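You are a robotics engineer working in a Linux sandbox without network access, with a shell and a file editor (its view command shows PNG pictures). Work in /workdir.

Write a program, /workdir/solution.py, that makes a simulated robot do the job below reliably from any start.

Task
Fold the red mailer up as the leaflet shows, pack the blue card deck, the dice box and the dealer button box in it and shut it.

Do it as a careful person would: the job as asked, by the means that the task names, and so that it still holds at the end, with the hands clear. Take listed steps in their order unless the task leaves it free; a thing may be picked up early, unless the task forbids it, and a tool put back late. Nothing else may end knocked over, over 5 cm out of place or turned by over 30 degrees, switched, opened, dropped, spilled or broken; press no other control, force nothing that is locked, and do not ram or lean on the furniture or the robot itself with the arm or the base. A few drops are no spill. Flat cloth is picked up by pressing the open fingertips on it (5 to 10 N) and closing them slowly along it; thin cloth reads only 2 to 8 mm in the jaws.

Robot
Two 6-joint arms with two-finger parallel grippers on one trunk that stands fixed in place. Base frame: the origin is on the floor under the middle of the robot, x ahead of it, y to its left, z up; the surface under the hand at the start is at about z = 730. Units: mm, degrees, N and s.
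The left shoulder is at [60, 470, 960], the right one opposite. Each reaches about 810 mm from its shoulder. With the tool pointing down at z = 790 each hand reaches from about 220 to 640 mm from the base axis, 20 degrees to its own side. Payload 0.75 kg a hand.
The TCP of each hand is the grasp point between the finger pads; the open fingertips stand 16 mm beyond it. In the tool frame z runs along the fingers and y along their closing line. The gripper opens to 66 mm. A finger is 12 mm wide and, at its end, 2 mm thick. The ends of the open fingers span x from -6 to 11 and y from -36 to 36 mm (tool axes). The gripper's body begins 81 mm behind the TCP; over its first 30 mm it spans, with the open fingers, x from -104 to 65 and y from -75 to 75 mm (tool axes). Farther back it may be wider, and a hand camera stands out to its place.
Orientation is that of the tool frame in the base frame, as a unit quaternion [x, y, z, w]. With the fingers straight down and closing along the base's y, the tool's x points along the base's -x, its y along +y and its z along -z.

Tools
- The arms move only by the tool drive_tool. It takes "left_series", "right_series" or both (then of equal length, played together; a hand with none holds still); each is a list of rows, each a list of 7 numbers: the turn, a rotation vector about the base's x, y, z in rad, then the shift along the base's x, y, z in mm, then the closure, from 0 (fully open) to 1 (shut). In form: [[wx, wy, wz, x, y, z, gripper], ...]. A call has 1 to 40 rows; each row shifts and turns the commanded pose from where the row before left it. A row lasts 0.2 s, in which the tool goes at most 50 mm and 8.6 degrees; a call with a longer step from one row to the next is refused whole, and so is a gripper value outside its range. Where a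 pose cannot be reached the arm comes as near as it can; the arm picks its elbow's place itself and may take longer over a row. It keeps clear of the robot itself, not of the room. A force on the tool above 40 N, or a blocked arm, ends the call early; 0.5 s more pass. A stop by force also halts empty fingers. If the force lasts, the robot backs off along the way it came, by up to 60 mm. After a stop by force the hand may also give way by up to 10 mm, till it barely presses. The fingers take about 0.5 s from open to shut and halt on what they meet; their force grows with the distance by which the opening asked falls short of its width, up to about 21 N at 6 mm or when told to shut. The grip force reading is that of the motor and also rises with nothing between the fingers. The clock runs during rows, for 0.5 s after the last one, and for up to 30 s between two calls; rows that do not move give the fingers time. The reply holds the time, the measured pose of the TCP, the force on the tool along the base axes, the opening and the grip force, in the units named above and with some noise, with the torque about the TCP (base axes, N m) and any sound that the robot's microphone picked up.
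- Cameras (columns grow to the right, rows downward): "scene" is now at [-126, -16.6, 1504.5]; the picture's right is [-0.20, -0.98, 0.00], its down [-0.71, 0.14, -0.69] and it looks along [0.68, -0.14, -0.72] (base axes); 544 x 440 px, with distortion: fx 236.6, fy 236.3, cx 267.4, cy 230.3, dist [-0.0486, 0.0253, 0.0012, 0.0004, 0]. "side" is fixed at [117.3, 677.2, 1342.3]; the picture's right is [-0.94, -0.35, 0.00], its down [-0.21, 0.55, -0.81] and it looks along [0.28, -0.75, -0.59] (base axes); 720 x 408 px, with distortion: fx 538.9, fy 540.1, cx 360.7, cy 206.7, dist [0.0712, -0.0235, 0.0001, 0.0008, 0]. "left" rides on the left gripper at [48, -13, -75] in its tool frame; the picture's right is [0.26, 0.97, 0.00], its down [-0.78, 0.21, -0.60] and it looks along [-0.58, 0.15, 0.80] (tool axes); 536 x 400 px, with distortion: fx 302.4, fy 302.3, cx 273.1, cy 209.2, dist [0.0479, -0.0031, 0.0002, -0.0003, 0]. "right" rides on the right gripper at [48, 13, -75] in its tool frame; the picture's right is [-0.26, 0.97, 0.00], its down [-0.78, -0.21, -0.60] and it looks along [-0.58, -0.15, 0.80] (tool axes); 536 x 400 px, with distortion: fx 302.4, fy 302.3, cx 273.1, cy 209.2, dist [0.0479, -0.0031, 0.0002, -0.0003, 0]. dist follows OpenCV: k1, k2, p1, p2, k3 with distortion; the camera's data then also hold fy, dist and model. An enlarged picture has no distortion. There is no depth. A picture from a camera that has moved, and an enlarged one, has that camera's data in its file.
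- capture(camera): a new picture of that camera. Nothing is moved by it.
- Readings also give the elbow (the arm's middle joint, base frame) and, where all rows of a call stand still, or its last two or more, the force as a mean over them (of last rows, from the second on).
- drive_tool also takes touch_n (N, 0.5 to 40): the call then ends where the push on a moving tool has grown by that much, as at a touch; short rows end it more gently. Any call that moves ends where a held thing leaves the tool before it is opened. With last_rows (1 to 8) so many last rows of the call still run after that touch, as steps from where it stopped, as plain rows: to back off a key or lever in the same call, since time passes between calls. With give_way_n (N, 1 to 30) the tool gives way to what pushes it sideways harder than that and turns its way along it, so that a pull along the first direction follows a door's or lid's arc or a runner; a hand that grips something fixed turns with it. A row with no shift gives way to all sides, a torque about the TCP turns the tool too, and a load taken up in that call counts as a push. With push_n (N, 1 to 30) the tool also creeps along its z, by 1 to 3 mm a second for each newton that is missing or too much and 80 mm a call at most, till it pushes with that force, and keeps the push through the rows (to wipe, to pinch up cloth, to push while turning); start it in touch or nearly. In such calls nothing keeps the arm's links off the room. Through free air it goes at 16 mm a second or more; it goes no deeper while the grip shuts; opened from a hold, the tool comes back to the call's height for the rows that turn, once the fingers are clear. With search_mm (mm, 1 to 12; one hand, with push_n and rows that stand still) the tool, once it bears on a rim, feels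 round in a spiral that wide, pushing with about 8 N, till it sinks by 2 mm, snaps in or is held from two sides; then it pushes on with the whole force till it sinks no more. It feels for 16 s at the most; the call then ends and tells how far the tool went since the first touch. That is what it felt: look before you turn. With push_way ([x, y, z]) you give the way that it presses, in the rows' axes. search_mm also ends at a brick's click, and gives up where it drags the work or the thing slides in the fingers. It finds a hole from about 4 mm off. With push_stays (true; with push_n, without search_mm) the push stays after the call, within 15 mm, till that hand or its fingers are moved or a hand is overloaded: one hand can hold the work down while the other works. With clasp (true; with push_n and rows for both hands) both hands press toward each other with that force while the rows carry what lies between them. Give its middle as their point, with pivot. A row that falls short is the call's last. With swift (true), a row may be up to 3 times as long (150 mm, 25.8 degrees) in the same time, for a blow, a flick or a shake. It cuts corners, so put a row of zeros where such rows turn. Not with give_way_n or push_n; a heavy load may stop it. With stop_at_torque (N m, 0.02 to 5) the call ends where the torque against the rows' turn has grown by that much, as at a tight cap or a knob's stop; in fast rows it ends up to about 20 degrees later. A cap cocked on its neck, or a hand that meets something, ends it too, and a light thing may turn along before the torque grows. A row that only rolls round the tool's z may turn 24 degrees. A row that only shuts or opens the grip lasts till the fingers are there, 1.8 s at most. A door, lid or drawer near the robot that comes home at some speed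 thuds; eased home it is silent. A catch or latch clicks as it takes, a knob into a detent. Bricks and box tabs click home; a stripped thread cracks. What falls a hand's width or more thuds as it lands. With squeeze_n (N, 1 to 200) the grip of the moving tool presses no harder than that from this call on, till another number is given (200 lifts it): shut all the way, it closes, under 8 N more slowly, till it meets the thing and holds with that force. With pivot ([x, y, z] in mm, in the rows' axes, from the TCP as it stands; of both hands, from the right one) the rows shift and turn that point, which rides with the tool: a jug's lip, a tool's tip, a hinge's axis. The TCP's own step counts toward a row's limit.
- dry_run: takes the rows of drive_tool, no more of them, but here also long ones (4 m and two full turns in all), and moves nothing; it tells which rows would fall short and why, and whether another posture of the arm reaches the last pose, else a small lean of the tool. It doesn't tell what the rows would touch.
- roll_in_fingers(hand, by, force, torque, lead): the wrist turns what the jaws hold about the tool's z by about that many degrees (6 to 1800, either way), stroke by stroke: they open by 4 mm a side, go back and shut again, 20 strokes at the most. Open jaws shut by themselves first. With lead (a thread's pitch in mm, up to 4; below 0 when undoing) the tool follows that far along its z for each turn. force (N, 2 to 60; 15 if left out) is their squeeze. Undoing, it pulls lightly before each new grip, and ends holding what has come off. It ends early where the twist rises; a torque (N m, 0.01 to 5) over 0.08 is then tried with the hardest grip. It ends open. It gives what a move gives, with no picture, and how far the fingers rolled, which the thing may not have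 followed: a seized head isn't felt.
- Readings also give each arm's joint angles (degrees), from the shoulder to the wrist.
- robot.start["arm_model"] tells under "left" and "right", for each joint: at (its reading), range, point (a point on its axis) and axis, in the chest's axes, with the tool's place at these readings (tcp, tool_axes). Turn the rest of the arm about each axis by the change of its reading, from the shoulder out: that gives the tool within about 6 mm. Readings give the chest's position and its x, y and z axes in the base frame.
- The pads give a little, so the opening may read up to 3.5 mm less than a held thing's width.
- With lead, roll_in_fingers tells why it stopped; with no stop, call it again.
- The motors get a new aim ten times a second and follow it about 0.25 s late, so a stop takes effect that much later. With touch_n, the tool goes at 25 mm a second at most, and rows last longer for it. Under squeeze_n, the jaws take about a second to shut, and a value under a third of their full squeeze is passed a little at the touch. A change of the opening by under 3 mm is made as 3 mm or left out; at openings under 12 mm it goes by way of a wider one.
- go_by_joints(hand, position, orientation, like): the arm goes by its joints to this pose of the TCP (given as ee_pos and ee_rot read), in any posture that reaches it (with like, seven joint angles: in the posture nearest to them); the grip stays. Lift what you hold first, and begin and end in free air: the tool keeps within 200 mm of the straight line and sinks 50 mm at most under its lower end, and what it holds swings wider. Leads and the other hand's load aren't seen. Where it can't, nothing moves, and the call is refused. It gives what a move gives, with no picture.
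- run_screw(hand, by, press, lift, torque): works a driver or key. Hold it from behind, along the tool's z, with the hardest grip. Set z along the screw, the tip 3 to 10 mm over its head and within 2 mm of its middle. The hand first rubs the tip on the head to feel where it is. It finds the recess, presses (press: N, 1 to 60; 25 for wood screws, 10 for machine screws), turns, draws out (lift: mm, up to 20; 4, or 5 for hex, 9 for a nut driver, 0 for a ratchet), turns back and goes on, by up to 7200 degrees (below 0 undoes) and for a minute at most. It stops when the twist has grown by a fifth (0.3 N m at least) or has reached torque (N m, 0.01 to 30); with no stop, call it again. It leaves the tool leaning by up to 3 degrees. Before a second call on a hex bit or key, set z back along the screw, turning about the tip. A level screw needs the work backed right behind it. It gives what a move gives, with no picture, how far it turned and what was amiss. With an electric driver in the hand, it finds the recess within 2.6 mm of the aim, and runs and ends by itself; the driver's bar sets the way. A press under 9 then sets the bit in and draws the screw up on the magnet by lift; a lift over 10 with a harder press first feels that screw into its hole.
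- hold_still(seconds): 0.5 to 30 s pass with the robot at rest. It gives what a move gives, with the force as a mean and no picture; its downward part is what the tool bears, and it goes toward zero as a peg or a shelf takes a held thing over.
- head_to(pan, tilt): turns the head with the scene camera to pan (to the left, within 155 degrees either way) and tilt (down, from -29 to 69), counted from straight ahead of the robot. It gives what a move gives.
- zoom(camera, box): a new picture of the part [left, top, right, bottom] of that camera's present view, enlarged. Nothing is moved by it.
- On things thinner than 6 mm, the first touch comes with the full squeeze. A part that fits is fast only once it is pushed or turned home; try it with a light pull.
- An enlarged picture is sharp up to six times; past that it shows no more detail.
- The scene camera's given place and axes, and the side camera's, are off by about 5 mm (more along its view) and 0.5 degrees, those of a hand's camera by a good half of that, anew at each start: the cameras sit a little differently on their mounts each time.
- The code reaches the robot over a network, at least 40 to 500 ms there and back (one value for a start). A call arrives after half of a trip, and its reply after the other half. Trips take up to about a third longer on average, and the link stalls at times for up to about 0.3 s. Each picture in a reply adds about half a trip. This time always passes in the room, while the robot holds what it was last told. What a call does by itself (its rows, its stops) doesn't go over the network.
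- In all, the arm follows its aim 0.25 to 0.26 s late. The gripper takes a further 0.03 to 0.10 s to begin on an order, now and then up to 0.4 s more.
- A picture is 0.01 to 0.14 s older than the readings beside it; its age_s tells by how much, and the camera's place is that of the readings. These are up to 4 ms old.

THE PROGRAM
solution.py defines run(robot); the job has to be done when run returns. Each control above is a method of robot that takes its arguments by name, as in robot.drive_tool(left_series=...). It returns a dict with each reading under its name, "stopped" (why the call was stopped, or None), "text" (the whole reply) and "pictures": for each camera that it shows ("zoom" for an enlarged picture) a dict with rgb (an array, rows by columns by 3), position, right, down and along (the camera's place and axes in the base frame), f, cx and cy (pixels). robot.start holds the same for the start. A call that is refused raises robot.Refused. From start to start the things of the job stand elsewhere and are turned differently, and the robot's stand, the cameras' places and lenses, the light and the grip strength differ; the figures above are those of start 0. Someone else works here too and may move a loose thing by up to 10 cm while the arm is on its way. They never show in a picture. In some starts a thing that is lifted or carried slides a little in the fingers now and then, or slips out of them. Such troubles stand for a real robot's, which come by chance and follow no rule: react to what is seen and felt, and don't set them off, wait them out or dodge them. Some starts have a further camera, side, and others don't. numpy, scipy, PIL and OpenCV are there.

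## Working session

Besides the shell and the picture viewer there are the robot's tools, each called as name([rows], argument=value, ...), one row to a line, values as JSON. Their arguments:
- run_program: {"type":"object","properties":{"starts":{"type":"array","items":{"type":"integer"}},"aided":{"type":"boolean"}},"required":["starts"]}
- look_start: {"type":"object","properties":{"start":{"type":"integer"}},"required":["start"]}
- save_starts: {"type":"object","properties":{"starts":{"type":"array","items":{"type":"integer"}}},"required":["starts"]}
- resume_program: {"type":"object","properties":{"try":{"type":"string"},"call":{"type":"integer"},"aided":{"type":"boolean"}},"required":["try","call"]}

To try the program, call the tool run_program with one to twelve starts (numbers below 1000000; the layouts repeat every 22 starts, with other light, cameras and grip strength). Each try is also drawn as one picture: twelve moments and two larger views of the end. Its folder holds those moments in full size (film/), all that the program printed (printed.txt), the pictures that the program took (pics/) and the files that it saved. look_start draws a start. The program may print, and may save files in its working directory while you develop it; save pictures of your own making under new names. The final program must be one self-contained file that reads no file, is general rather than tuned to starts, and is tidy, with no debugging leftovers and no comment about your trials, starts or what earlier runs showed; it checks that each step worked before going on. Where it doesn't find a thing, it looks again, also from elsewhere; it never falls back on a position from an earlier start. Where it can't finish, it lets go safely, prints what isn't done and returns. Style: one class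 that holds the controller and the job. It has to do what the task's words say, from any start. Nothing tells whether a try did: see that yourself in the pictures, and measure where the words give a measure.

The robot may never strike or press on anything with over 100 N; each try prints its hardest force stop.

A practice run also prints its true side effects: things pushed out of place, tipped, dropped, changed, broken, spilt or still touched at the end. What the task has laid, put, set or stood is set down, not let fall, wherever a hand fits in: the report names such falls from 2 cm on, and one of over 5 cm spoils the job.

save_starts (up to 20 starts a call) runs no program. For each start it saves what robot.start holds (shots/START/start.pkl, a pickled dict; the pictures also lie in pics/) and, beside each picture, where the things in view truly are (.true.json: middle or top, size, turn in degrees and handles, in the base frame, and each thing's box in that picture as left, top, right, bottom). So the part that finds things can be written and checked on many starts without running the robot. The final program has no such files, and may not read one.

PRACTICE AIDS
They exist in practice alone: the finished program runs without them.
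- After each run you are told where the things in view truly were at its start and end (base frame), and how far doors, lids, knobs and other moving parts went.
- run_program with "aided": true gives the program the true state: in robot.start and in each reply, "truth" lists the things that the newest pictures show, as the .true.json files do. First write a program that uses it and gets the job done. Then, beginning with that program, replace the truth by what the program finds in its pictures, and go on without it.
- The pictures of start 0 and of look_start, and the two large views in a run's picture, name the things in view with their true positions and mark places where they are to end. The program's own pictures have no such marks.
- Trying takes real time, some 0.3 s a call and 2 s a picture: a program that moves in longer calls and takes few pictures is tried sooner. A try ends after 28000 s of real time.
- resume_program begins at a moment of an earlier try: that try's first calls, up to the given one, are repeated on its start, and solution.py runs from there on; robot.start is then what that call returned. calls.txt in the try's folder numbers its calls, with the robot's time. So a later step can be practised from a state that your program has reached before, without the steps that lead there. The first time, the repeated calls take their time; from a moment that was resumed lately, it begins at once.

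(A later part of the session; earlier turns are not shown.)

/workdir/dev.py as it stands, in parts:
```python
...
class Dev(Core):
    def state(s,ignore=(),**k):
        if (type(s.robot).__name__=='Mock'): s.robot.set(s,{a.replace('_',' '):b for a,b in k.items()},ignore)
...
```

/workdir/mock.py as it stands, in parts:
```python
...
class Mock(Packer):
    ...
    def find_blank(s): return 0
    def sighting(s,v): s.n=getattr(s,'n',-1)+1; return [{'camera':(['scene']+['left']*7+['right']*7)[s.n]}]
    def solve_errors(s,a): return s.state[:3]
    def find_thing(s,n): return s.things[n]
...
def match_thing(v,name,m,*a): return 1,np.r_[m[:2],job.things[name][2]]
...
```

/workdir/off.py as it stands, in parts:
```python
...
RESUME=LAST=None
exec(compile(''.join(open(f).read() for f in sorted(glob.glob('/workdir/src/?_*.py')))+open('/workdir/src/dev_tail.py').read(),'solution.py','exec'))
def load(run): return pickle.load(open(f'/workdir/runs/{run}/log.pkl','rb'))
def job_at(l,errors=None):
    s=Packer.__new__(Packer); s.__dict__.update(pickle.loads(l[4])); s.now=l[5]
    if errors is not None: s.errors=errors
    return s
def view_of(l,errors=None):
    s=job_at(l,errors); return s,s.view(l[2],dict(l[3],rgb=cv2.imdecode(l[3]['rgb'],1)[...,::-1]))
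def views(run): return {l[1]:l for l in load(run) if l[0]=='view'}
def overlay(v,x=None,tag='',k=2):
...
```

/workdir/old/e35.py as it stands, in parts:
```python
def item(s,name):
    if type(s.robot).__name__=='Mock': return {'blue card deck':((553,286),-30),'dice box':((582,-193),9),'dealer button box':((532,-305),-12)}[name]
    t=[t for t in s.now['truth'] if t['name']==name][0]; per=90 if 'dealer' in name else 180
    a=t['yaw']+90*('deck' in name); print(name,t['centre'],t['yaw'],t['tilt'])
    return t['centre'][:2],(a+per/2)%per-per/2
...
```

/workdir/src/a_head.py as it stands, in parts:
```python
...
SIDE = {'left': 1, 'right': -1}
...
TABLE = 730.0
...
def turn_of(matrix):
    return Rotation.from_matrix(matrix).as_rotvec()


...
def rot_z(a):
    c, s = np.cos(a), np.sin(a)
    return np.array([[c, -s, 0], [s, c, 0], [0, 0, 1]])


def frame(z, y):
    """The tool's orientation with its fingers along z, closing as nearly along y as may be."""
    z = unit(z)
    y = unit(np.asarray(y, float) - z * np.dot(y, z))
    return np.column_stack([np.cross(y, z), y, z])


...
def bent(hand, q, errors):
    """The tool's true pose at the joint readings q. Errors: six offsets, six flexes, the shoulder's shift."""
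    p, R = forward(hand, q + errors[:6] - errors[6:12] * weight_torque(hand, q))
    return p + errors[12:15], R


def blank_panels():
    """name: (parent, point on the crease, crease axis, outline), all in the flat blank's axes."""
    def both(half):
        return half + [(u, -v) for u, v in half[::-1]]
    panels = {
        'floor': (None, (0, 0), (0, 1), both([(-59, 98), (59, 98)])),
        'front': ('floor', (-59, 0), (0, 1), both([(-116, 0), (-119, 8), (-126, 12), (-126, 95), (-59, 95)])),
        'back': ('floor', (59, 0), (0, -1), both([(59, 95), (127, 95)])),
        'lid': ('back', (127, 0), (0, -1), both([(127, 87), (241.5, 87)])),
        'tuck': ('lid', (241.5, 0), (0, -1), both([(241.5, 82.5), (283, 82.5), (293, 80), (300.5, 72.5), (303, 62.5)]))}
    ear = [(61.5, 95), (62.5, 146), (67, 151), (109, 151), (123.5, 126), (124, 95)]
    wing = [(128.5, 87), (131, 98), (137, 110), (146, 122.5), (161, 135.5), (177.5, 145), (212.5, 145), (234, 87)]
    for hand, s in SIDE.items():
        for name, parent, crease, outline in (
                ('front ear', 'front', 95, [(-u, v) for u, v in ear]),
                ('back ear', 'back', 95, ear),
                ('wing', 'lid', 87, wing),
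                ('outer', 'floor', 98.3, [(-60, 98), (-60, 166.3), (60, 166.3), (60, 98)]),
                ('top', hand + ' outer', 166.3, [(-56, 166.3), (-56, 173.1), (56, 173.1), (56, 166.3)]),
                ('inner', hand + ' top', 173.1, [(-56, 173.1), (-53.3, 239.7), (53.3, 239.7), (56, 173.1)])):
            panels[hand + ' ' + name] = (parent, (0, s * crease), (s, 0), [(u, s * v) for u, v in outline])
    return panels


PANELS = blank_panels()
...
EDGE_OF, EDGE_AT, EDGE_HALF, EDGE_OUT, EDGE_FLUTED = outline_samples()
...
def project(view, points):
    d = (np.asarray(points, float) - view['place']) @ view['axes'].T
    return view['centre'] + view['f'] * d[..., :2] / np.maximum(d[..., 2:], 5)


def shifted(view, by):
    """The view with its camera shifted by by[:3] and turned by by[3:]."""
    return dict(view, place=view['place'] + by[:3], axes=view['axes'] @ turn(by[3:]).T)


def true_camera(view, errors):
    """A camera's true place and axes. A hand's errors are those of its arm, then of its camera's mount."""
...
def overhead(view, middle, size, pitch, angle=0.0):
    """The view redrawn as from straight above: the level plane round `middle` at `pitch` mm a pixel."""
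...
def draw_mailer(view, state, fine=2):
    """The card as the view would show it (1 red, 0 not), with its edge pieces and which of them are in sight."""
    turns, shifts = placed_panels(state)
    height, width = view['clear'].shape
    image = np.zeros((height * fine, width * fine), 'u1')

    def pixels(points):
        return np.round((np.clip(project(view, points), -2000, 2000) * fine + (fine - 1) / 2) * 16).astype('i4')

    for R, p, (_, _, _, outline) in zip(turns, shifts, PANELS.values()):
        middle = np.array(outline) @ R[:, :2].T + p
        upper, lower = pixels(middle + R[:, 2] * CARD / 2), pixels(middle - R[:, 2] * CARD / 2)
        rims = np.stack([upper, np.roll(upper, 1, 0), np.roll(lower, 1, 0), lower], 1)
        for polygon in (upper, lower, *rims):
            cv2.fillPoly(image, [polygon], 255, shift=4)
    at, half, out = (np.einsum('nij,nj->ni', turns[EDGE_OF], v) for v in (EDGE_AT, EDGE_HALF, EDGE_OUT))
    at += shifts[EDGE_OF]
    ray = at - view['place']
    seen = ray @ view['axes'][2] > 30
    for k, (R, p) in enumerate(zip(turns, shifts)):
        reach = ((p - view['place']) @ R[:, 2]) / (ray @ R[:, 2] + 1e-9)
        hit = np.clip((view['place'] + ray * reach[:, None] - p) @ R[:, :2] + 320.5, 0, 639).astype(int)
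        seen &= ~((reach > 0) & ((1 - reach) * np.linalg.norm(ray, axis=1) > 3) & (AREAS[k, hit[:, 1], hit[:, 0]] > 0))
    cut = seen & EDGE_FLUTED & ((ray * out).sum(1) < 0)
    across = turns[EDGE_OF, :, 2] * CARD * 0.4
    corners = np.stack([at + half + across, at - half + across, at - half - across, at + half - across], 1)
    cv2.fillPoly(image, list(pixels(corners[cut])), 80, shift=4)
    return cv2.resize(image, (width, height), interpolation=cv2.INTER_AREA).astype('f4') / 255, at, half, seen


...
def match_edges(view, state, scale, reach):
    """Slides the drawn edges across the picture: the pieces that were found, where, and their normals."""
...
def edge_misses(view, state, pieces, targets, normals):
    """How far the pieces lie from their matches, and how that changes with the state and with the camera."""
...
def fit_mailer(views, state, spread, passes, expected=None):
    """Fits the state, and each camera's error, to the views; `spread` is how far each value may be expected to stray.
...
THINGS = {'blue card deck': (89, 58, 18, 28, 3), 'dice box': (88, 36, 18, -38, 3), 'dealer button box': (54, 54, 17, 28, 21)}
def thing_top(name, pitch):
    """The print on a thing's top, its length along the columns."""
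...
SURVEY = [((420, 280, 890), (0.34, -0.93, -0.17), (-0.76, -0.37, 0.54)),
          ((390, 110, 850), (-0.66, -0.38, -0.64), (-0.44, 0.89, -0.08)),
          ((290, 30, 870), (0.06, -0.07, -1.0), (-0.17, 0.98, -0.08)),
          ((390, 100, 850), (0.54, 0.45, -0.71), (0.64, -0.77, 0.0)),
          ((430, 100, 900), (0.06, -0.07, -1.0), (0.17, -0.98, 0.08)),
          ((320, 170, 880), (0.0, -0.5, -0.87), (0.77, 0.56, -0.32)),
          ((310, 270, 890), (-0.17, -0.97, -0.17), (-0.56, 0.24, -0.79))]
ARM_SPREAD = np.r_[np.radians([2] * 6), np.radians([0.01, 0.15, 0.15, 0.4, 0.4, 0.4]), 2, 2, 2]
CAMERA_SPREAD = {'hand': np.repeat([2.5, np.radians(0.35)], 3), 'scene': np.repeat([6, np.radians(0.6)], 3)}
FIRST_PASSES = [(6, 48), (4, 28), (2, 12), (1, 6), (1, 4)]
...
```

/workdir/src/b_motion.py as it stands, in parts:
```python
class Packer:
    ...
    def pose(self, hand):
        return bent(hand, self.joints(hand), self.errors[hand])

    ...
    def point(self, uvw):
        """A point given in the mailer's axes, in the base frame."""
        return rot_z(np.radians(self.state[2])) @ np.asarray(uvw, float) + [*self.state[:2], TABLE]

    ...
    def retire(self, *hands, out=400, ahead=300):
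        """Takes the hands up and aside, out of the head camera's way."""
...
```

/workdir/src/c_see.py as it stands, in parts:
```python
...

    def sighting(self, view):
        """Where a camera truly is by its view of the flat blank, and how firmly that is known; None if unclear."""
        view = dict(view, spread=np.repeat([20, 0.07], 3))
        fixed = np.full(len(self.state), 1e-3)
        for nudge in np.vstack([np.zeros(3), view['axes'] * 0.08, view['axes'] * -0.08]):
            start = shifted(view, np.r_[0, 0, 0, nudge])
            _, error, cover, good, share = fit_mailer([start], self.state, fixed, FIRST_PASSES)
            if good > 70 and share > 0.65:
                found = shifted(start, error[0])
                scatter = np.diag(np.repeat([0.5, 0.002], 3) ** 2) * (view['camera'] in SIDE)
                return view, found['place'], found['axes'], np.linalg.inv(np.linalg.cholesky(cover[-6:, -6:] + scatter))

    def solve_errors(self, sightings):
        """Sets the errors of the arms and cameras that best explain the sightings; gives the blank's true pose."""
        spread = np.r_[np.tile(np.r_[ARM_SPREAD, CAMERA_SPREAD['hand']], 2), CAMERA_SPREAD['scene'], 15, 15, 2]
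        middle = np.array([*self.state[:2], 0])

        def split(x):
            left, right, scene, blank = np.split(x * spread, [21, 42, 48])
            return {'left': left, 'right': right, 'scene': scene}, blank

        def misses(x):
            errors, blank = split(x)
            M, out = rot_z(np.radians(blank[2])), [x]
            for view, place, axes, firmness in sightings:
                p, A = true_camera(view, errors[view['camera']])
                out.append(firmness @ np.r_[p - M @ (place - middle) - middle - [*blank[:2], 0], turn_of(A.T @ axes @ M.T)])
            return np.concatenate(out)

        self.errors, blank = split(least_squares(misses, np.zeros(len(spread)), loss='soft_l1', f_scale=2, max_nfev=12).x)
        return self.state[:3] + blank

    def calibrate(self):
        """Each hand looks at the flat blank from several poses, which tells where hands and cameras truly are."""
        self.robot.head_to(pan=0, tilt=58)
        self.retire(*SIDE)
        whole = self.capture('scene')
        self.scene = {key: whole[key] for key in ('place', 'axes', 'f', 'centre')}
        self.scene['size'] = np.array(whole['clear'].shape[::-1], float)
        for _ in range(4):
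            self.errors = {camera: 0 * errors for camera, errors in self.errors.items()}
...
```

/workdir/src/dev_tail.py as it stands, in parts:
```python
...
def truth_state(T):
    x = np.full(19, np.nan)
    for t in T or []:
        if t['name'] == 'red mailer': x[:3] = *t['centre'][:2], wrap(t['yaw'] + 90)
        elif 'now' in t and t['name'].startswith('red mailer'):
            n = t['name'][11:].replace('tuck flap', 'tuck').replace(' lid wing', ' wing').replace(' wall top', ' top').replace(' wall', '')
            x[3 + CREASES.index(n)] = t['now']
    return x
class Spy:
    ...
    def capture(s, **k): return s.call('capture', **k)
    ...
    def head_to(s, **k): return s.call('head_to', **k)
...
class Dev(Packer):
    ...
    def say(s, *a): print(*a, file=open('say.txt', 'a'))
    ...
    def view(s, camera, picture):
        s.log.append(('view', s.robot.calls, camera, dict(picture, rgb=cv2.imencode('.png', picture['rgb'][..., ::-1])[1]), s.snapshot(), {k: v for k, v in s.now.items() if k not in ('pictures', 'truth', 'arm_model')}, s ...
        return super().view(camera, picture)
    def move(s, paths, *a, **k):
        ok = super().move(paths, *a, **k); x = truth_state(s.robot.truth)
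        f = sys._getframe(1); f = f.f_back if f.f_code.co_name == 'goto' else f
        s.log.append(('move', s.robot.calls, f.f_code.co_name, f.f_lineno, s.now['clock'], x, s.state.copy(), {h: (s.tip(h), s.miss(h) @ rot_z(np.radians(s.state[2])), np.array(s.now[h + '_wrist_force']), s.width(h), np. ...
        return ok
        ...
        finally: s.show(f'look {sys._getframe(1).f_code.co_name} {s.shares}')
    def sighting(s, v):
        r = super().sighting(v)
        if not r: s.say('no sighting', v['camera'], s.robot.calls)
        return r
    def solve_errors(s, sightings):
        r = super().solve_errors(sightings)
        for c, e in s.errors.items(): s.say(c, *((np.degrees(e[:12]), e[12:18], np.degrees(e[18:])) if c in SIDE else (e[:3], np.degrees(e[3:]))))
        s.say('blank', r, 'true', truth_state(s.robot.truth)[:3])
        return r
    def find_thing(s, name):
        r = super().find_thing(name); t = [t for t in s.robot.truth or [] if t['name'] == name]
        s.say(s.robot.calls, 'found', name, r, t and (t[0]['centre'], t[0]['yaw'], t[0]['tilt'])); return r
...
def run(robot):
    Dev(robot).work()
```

View /tmp/a.png

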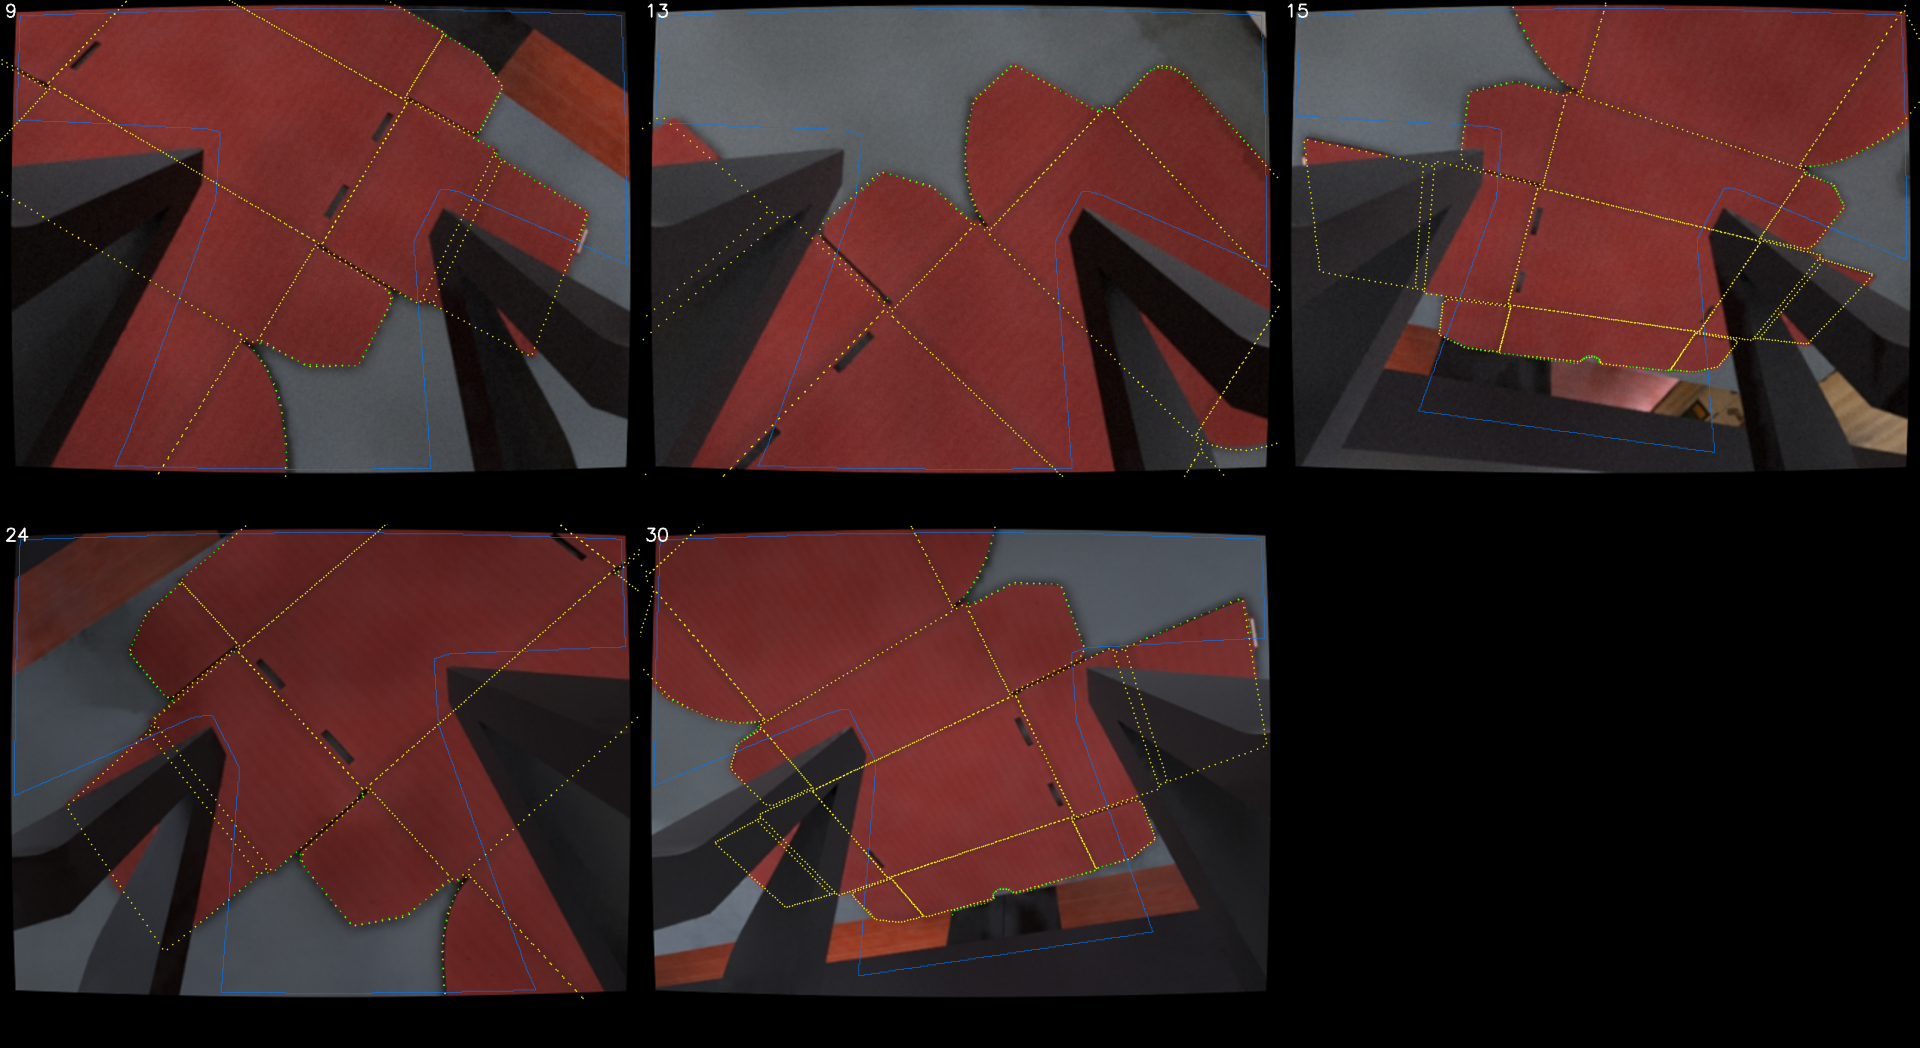

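```bash
cd /workdir && python - <<'E'
p='src/a_head.py'; t=open(p).read()
t=t.replace('''    at, half, out = (np.einsum''','''    slit = int(2 * fine * view['f'] / max(80, (shifts[0] - view['place']) @ view['axes'][2]))
    image = cv2.morphologyEx(image, cv2.MORPH_CLOSE, np.ones((2 * slit + 1, 2 * slit + 1), 'u1'))
    at, half, out = (np.einsum''')
t=t.replace("cut = seen & EDGE_FLUTED & ((ray * out).sum(1) < 0)","cut = seen & EDGE_FLUTED & ((ray * out).sum(1) < 0) & (at[:, 2] > TABLE + 6)")
open(p,'w').write(t)
E
cat > /tmp/t5.py <<'E'
__import__('sys').path.insert(0,'/workdir')
from off import *
R=[]
for run in('049_start0','049_start3','049_start7'):
    V=views(run)
    for c,l in V.items():
        if c>(135 if run[-1]=='0' else 35) or c<5: continue
        s,v=view_of(l); v['spread']=np.repeat([20,.07],3)
        _,e,C,g,sh=fit_mailer([v],s.state,np.full(19,1e-3),FIRST_PASSES)
        if c<35: print(g,'%.2f'%sh,end=' | ')
        if sh<.6: continue
        v=shifted(v,e[0]); pc,tg,nm,_=match_edges(v,s.state,1,5); miss,bs,_=edge_misses(v,s.state,pc,tg,nm)
        M=rot_z(np.radians(s.state[2])); out=EDGE_OUT[pc]@M.T; k=(bs[:,:2]*out[:,:2]).sum(1); at=EDGE_AT[pc]@M.T+[*s.state[:2],731]
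        ray=at-v['place']; ray/=np.linalg.norm(ray,axis=1,keepdims=True)
        R+=list(zip(pc,-miss/k,(ray*out).sum(1)/-ray[:,2],np.abs(k),[l[2]=='scene']*len(pc)))
R=np.array(R); pc=R[:,0].astype(int); print()
for sc in(0,1):
  for fl in(0,1):
    print('scene',sc,'fluted',fl,[(b,np.median(R[m,1]).round(2).item(),int(m.sum())) for b in(-2,-1,-.5,0,.5,1) if (m:=(R[:,4]==sc)&(EDGE_FLUTED[pc]==fl)&(R[:,2]>b)&(R[:,2]<b+(1 if abs(b+.5)>1.2 else .5))).sum()>10])
seg={}
for i in range(len(EDGE_OF)):
    n=list(PANELS)[EDGE_OF[i]].replace('left ','').replace('right ',''); seg.setdefault((n,round(EDGE_OUT[i,0],2),round(abs(EDGE_OUT[i,1]),2)),[]).append(i)
for k,ids in seg.items():
    m=np.isin(pc,ids)
    if m.sum()>25:
        P=np.abs(EDGE_AT[pc[m]]*[0,1,0])+EDGE_AT[pc[m]]*[1,0,0]; t=P@[k[2],-k[1],0]; o=np.argsort(t)
        print(k[0],(float(k[1]),float(k[2])),m.sum(),[(P[part].mean(0)[:2].round().astype(int).tolist(),np.median(R[m,1][part]).round(1).item()) for part in np.array_split(o,3)])
E
python /tmp/t5.py
```

```text
372 0.99 | 299 0.97 | 102 0.90 | 122 0.98 | 95 0.94 | 135 0.88 | 185 0.98 | 413 0.98 | 326 0.96 | 97 0.97 | 119 0.99 | 126 0.95 | 125 0.73 | 153 0.86 | 147 0.44 | 322 0.98 | 312 1.00 | 79 0.99 | 103 0.92 | 45 0.96 | 173 0.79 | 191 0.99 | 335 0.95 | 179 0.86 | 9 0.16 | 119 0.98 | 82 0.93 | 106 0.80 | 110 0.93 | 85 0.31 | 389 0.99 | 312 0.97 | 50 1.00 | 138 0.92 | 91 0.96 | 117 0.97 | 158 0.96 | 309 0.97 | 303 0.90 | 99 0.91 | 140 0.98 | 117 0.97 | 159 0.96 | 227 0.90 | 323 0.94 | 
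scene 0 fluted 0 [(-2, -0.53, 587), (-1, 0.17, 474), (-0.5, 0.01, 463), (0, 0.03, 834), (0.5, 0.14, 433), (1, -0.05, 729)]
scene 0 fluted 1 [(-2, -0.61, 179), (-1, -0.33, 505), (-0.5, -0.09, 1437), (0, -0.15, 1691), (0.5, -0.09, 2018), (1, -0.06, 3193)]
scene 1 fluted 0 [(-0.5, -0.24, 308), (0, -0.04, 1513), (0.5, -0.21, 76)]
scene 1 fluted 1 [(-1, -1.0, 149), (-0.5, -0.29, 714), (0, -0.82, 26), (0.5, -0.27, 2002)]
front (-0.94, 0.35) 127 [([-117, 1], -1.0), ([-118, 4], -0.9), ([-118, 7], -0.6)]
front (-0.5, 0.87) 121 [([-125, 11], 0.3), ([-122, 10], -0.5), ([-120, 9], -0.7)]
front (-1.0, 0.0) 942 [([-126, 28], 0.7), ([-126, 58], 0.4), ([-126, 83], 0.2)]
back (-0.0, 1.0) 32 [([125, 95], -1.3), ([125, 95], -1.9), ([125, 95], 0.1)]
lid (-0.0, 1.0) 185 [([234, 87], 0.4), ([237, 87], 0.4), ([240, 87], 0.1)]
lid (1.0, 0.0) 90 [([242, 85], -1.2), ([242, 85], -0.6), ([242, 82], -1.2)]
tuck (-0.0, 1.0) 996 [([249, 82], -0.5), ([262, 82], -0.3), ([276, 82], -0.2)]
tuck (0.24, 0.97) 252 [([285, 82], -0.4), ([288, 81], -0.4), ([291, 80], -0.8)]
tuck (0.71, 0.71) 240 [([294, 79], -1.1), ([297, 76], -0.6), ([299, 74], -0.7)]
tuck (0.97, 0.24) 241 [([301, 71], -0.7), ([302, 67], -0.1), ([303, 64], -0.1)]
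tuck (1.0, 0.0) 1494 [([303, 51], -0.0), ([303, 29], -0.1), ([303, 9], 0.0)]
front ear (0.74, 0.67) 72 [([-66, 150], -0.3), ([-66, 150], 0.1), ([-64, 148], 0.3)]
front ear (0.0, 1.0) 697 [([-101, 151], -0.3), ([-87, 151], -0.2), ([-74, 151], -0.2)]
front ear (-0.87, 0.5) 367 [([-121, 130], -0.5), ([-117, 137], -0.3), ([-112, 146], -0.2)]
front ear (-1.0, 0.02) 413 [([-124, 100], 0.1), ([-124, 111], -0.1), ([-124, 121], -0.5)]
back ear (-0.74, 0.67) 118 [([64, 148], 0.1), ([66, 150], -0.4), ([66, 150], -0.6)]
back ear (-0.0, 1.0) 1237 [([74, 151], -0.7), ([89, 151], -0.4), ([102, 151], -0.6)]
back ear (0.87, 0.5) 1011 [([112, 147], -0.6), ([116, 138], -0.7), ([121, 130], -1.0)]
back ear (1.0, 0.02) 914 [([124, 121], -0.7), ([124, 112], -0.2), ([124, 103], 0.3)]
wing (-0.98, 0.22) 56 [([131, 96], -0.7), ([131, 96], -0.5), ([131, 96], -0.7)]
wing (-0.89, 0.45) 454 [([132, 100], -0.7), ([134, 104], -0.3), ([136, 108], -0.4)]
wing (-0.81, 0.58) 510 [([139, 112], -0.4), ([141, 116], -0.5), ([144, 120], -0.7)]
wing (-0.65, 0.76) 583 [([149, 125], -0.8), ([153, 129], -0.6), ([158, 133], -0.7)]
wing (-0.5, 0.87) 528 [([164, 137], -0.5), ([169, 140], -0.0), ([174, 143], 0.3)]
wing (-0.0, 1.0) 892 [([184, 145], 0.9), ([196, 145], 0.9), ([210, 139], 0.7)]
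wing (0.94, 0.35) 1460 [([216, 136], 1.0), ([223, 117], 0.8), ([230, 97], 0.6)]
outer (-1.0, 0.0) 298 [([-60, 153], 0.2), ([-60, 159], 0.1), ([-60, 163], 0.0)]
outer (-0.0, 1.0) 123 [([-58, 166], 1.4), ([41, 166], 1.0), ([58, 166], 0.6)]
outer (1.0, 0.0) 367 [([60, 163], -0.1), ([60, 158], 0.0), ([60, 152], 0.1)]
top (-1.0, 0.0) 116 [([-56, 168], 1.3), ([-56, 171], -0.2), ([-56, 171], -0.2)]
top (1.0, 0.0) 149 [([56, 171], -0.3), ([56, 170], -0.1), ([56, 168], 0.6)]
inner (-1.0, 0.04) 925 [([-56, 182], -0.2), ([-55, 203], -0.2), ([-54, 226], -0.3)]
inner (-0.0, 1.0) 1581 [([-33, 239], 0.7), ([6, 240], 0.1), ([39, 239], 0.3)]
inner (1.0, 0.04) 1352 [([54, 228], -0.4), ([55, 205], -0.2), ([56, 184], -0.2)]
```

```bash
cd /workdir && python - <<'E'
p='src/a_head.py'; t=open(p).read()
t=t.replace("both([(-116, 0), (-119, 8), (-126, 12), (-126, 95), (-59, 95)])","both([(-115, 0), (-118, 8), (-126.4, 12.5), (-126.4, 95), (-59, 95)])")
t=t.replace("both([(241.5, 82.5), (283, 82.5), (293, 80), (300.5, 72.5), (303, 62.5)])","both([(241.5, 82), (283, 82.2), (292.7, 79.3), (300, 72), (303, 62.5)])")
t=t.replace("ear = [(61.5, 95), (62.5, 146), (67, 151), (109, 151), (123.5, 126), (124, 95)]","ear = [(61.5, 95), (62.5, 146), (67, 150.6), (108.7, 150.6), (122.8, 126), (124, 95)]")
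t=t.replace("(131, 98), (137, 110), (146, 122.5), (161, 135.5), (177.5, 145), (212.5, 145), (234, 87)]","(131.6, 98), (137.4, 110), (146.5, 122), (161.4, 135), (178, 145.8), (213.3, 145.8), (234.6, 87)]")
t=t.replace("(-53.3, 239.7), (53.3, 239.7)","(-53, 240), (53, 240)")
open(p,'w').write(t)
p='src/c_see.py'; t=open(p).read()
a=t.index('    def sighting'); b=t.index('    def find_thing')
t=t[:a]+'''    def sighting(self, view):
        """Where a camera truly is by its view of the flat blank, and how firmly that is known; None if unclear."""
        place, axes = true_camera(view, self.errors[view['camera']])
        view = dict(view, place=place, axes=axes, spread=np.repeat([20, 0.07], 3))
        for nudge in np.vstack([np.zeros(3), axes * 0.09, axes * -0.09]):
            start = shifted(view, np.r_[0, 0, 0, nudge])
            _, error, cover, good, share = fit_mailer([start], self.state, np.full(len(self.state), 1e-3), FIRST_PASSES)
            if good > 60 and share > 0.75:
                found = shifted(start, error[0])
                scatter = np.diag(np.repeat([0.5, 0.002], 3) ** 2) * (view['camera'] in SIDE)
                return view, found['place'], found['axes'], np.linalg.inv(np.linalg.cholesky(cover[-6:, -6:] + scatter))

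    def solve_errors(self, views):
        """Sets the errors of arms and cameras, and the blank's pose, that best explain the views; tells if they do."""
        sightings = [s for s in map(self.sighting, views) if s]
        spread = np.r_[np.tile(np.r_[ARM_SPREAD, CAMERA_SPREAD['hand']], 2), CAMERA_SPREAD['scene'], 15, 15, 2]
        middle = np.array([*self.state[:2], 0])

        def split(x):
            left, right, scene, blank = np.split(x * spread, [21, 42, 48])
            return {'left': left, 'right': right, 'scene': scene}, blank

        def misses(x):
            errors, blank = split(x)
            M, out = rot_z(np.radians(blank[2])), []
            for view, place, axes, firmness in sightings:
                p, A = true_camera(view, errors[view['camera']])
                out.append(firmness @ np.r_[p - M @ (place - middle) - middle - [*blank[:2], 0], turn_of(A.T @ axes @ M.T)])
            return np.array(out)

        x, weights = np.zeros(len(spread)), np.ones((len(sightings), 1))
        for _ in range(3):
            x = least_squares(lambda x: np.r_[x, (misses(x) * weights).ravel()], x, method='lm', ftol=1e-3).x
            weights = 1 / np.sqrt(1 + (misses(x) ** 2).mean(1, keepdims=True) / 3)
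        self.errors, blank = split(x)
        self.state[:3] += blank
        sound = [s[0]['camera'] for s, weight in zip(sightings, weights) if weight > 0.6]
        return 'scene' in sound and min(map(sound.count, SIDE)) >= 5

    def calibrate(self):
        """Each hand looks at the flat blank from several poses, which tells where hands and cameras truly are."""
        self.robot.head_to(pan=0, tilt=58)
        self.retire(*SIDE)
        whole = self.capture('scene')
        self.scene = {key: whole[key] for key in ('place', 'axes', 'f', 'centre')}
        self.scene['size'] = np.array(whole['clear'].shape[::-1], float)
        for _ in range(4):
            views = [self.find_blank()]
            across = np.clip(self.point((70, 0, 0))[1], -60, 60)
            for hand, s in SIDE.items():
                mirror = np.array([1, s, 1])
                for place, fingers, closing in SURVEY:
                    goal = place * mirror + [0, across, 0], frame(fingers * mirror, closing * mirror * s), 1, 0
                    self.move({hand: [goal]}, speed=35, spin=8, rest=2)
                    views.append(self.capture(hand))
                self.retire(hand)
            before = self.state.copy()
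            self.find_blank()
            if np.abs(self.state - before)[:3].max() < 2.5:
                self.solve_errors(views)
                sound = self.solve_errors(views)
                self.aim = {h: self.pose(h) for h in SIDE}
                if sound:
                    return
        raise RuntimeError('the hands could not be calibrated on the flat mailer')

'''+t[b:]
open(p,'w').write(t)
p='src/a_head.py'; t=open(p).read()
for a,b in(("(390, 110, 850)","(400, 130, 890)"),("(290, 30, 870)","(280, 30, 905)"),("(390, 100, 850)","(380, 80, 890)"),("(430, 100, 900)","(440, 100, 925)"),("(320, 170, 880)","(320, 180, 915)")): t=t.replace(a,b)
open(p,'w').write(t)
p='src/dev_tail.py'; t=open(p).read()
t=t.replace("s.say('blank', r,","s.say('blank', r, s.state[:3],")
open(p,'w').write(t)
p='mock.py'; t=open(p).read()
t=t.replace("def solve_errors(s,a): return s.state[:3]","def solve_errors(s,a): return True")
open(p,'w').write(t)
E
cat > /tmp/t6.py <<'E'
__import__('sys').path.insert(0,'/workdir')
from off import *
import off
ims=[]
for run in('049_start0','049_start3','049_start7'):
    V=views(run); vs=[view_of(l)[1] for c,l in V.items() if 5<=c<35]; s=job_at(V[7]); t=time.time()
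    for _ in range(2): ok=s.solve_errors(vs)
    print(run,ok,time.time()-t,s.state[:3],truth_state(V[5][6])[:3])
    for c,e in s.errors.items(): print(c, *((np.degrees(e[:12]), e[12:18], np.degrees(e[18:])) if c in SIDE else (e[:3], np.degrees(e[3:]))))
    for c in(17,32):
        _,v=view_of(V[c],s.errors); h=V[c][2]; p,R=bent(h,v['joints'],s.errors[h]); im=overlay(v,s.state,c,4)
        for x in(-6,11):
            for y in(-33,33): cv2.circle(im,tuple(np.round(project(v,p+R@[x,y,16])*4+1.5).astype(int).tolist()),5,(255,255,255),-1)
        ims.append(im[400:1000,500:1700])
cv2.imwrite('/tmp/a.png',cv2.resize(np.vstack([np.hstack(ims[i:i+2]) for i in(0,2,4)]),None,fx=.6,fy=.6,interpolation=cv2.INTER_AREA))
E
python /tmp/t6.py; for i in 3 7 8; do python mock.py $i 0 1; done
```

```text
049_start0 True 11.13542890548706 [313.3 -46.3   7.3] [312. -46.   7.]
left [-0.5 -0.4  0.7  1.5 -0.7  0.3  0.  -0.  -0.1 -0.4 -0.4 -0.1] [-0.2  1.5 -4.1  0.4  0.7  1.6] [-0.1  0.2 -0. ]
right [ 1.1 -0.3  0.6 -2.2 -1.6 -1.5  0.   0.  -0.1 -0.2 -0.  -0. ] [-0.4 -1.7 -2.  -0.  -0.9 -1.4] [ 0.1  0.3 -0. ]
scene [5.9 1.7 5.4] [-0.1  0.4  0. ]
049_start3 True 14.76403522491455 [ 264.5 -156.1  -18.2] [ 261. -151.  -18.]
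left [ 0.4  0.4 -0.2 -0.1 -1.4 -2.  -0.  -0.  -0.1 -0.3 -0.4 -0.1] [ 0.1 -0.5 -3.4 -1.2  1.4  1.8] [-0.  -0.4  0. ]
right [ 1.4  0.3 -0.2 -5.6 -0.3 -0.4  0.   0.   0.   0.   0.1  0. ] [-0.3  0.8 -0.5 -5.5 -4.6  2.3] [ 0.2 -0.2  0. ]
scene [ 2.  -3.   8.9] [-0.1  0.3  0.1]
049_start7 True 10.564708709716797 [351.8  56.4 -38.9] [352.  54. -40.]
left [-0.2 -0.8  1.2  0.1 -0.3  0.7 -0.   0.1 -0.2  0.   0.1 -0.1] [ 0.4  0.5 -2.9 -2.6 -0.2  2. ] [ 0.  -0.1 -0. ]
right [ 1.1  0.1  0.2 -1.7 -1.5 -0.4 -0.  -0.  -0.1 -0.1 -0.2 -0.1] [-0.4  0.2 -3.8  0.1  1.3  0.8] [ 0.1 -0.2 -0. ]
scene [-0.3 -6.6  7.5] [0.8 0.3 0.3]
== 0 finding the mailer [ 261. -151.  -18.] t 0
  calibrate:738 l[49,45,45,0,84,-122] l:bend=27
== end [ 261. -151.  -18.] t 66
== 0 finding the mailer [352.  54. -40.] t 0
== end [352.  54. -40.] t 66
== 0 finding the mailer [313.  26.  15.] t 0
== end [313.  26.  15.] t 65
```

View /tmp/a.png

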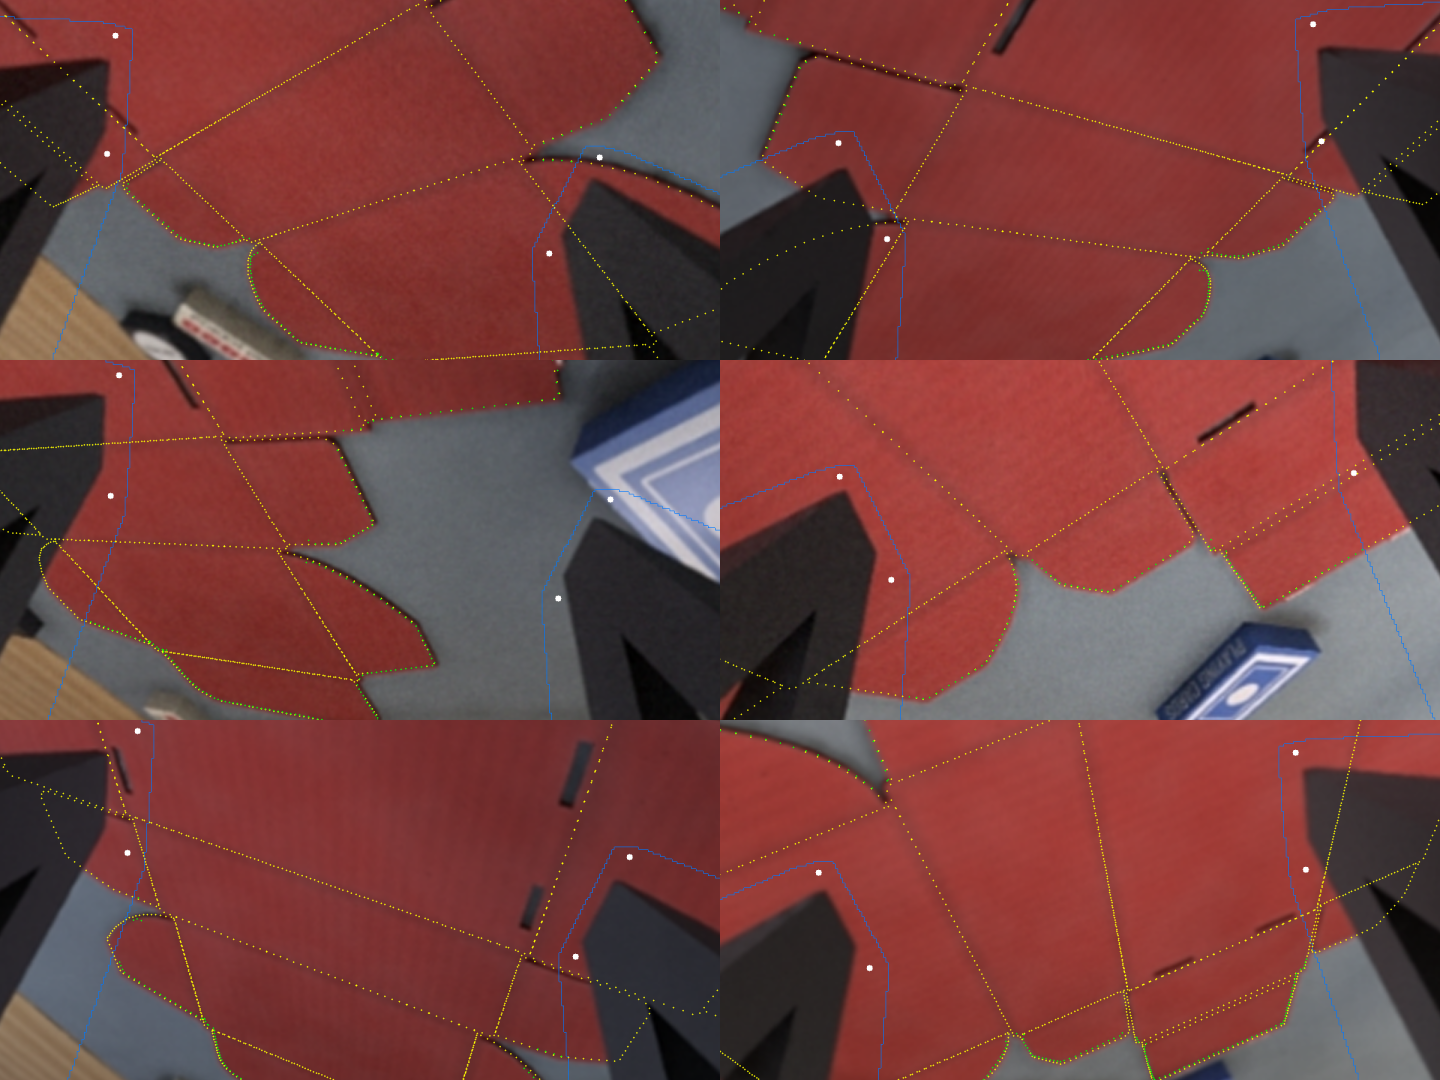

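```bash
cd /workdir && cat > /tmp/t7.py <<'E'
__import__('sys').path.insert(0,'/workdir')
from off import *
rows={n:[] for n in THINGS}
for run in('049_start0','049_start3','049_start7'):
    V=views(run)
    for c,l in V.items():
        if c<(135 if run[-1]=='0' else 36) or c>(138 if run[-1]=='0' else 100): continue
        s,v=view_of(l)
        for t in l[6]:
            if t['name'] in THINGS:
                n=t['name']; m=np.array([*t['centre'][:2],730+THINGS[n][2]]); a=t['yaw']+90*('deck' in n)
                uv=project(v,m)
                if not(20<uv[0]<520 and 20<uv[1]<400) or v['clear'][int(uv[1]),int(uv[0])]<.5: continue
                sc,pl=match_thing(v,n,m,14,1,[a+k+d for k in(0,90,180,270) for d in(-2,0,2)])
                if pl is None: continue
                im=overhead(v,np.r_[pl[:2],m[2]],(110,80),.5,pl[2])['rgb'].clip(0,255).astype('u1')[...,::-1].copy(); cv2.putText(im,f'{run[-1]} {c} {l[2][0]} {sc:.2f}',(2,14),0,.5,(0,255,255),1); rows[n].append(im)
out=[]
for n,r in rows.items():
    T=np.zeros((160,220,3),'u1'); t=cv2.resize(thing_top(n,1),None,fx=2,fy=2)[...,::-1]; T[80-t.shape[0]//2:][:t.shape[0],110-t.shape[1]//2:][:,:t.shape[1]]=t
    r=[T]+[r[int(i)] for i in np.unique(np.linspace(0,len(r)-1,15).round())]; r+=[T*0]*(16-len(r)); out+=[np.hstack(r[:8]),np.hstack(r[8:])]
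cv2.imwrite('/tmp/a.png',np.vstack(out))
E
python /tmp/t7.py
```

```text
(no output)
```

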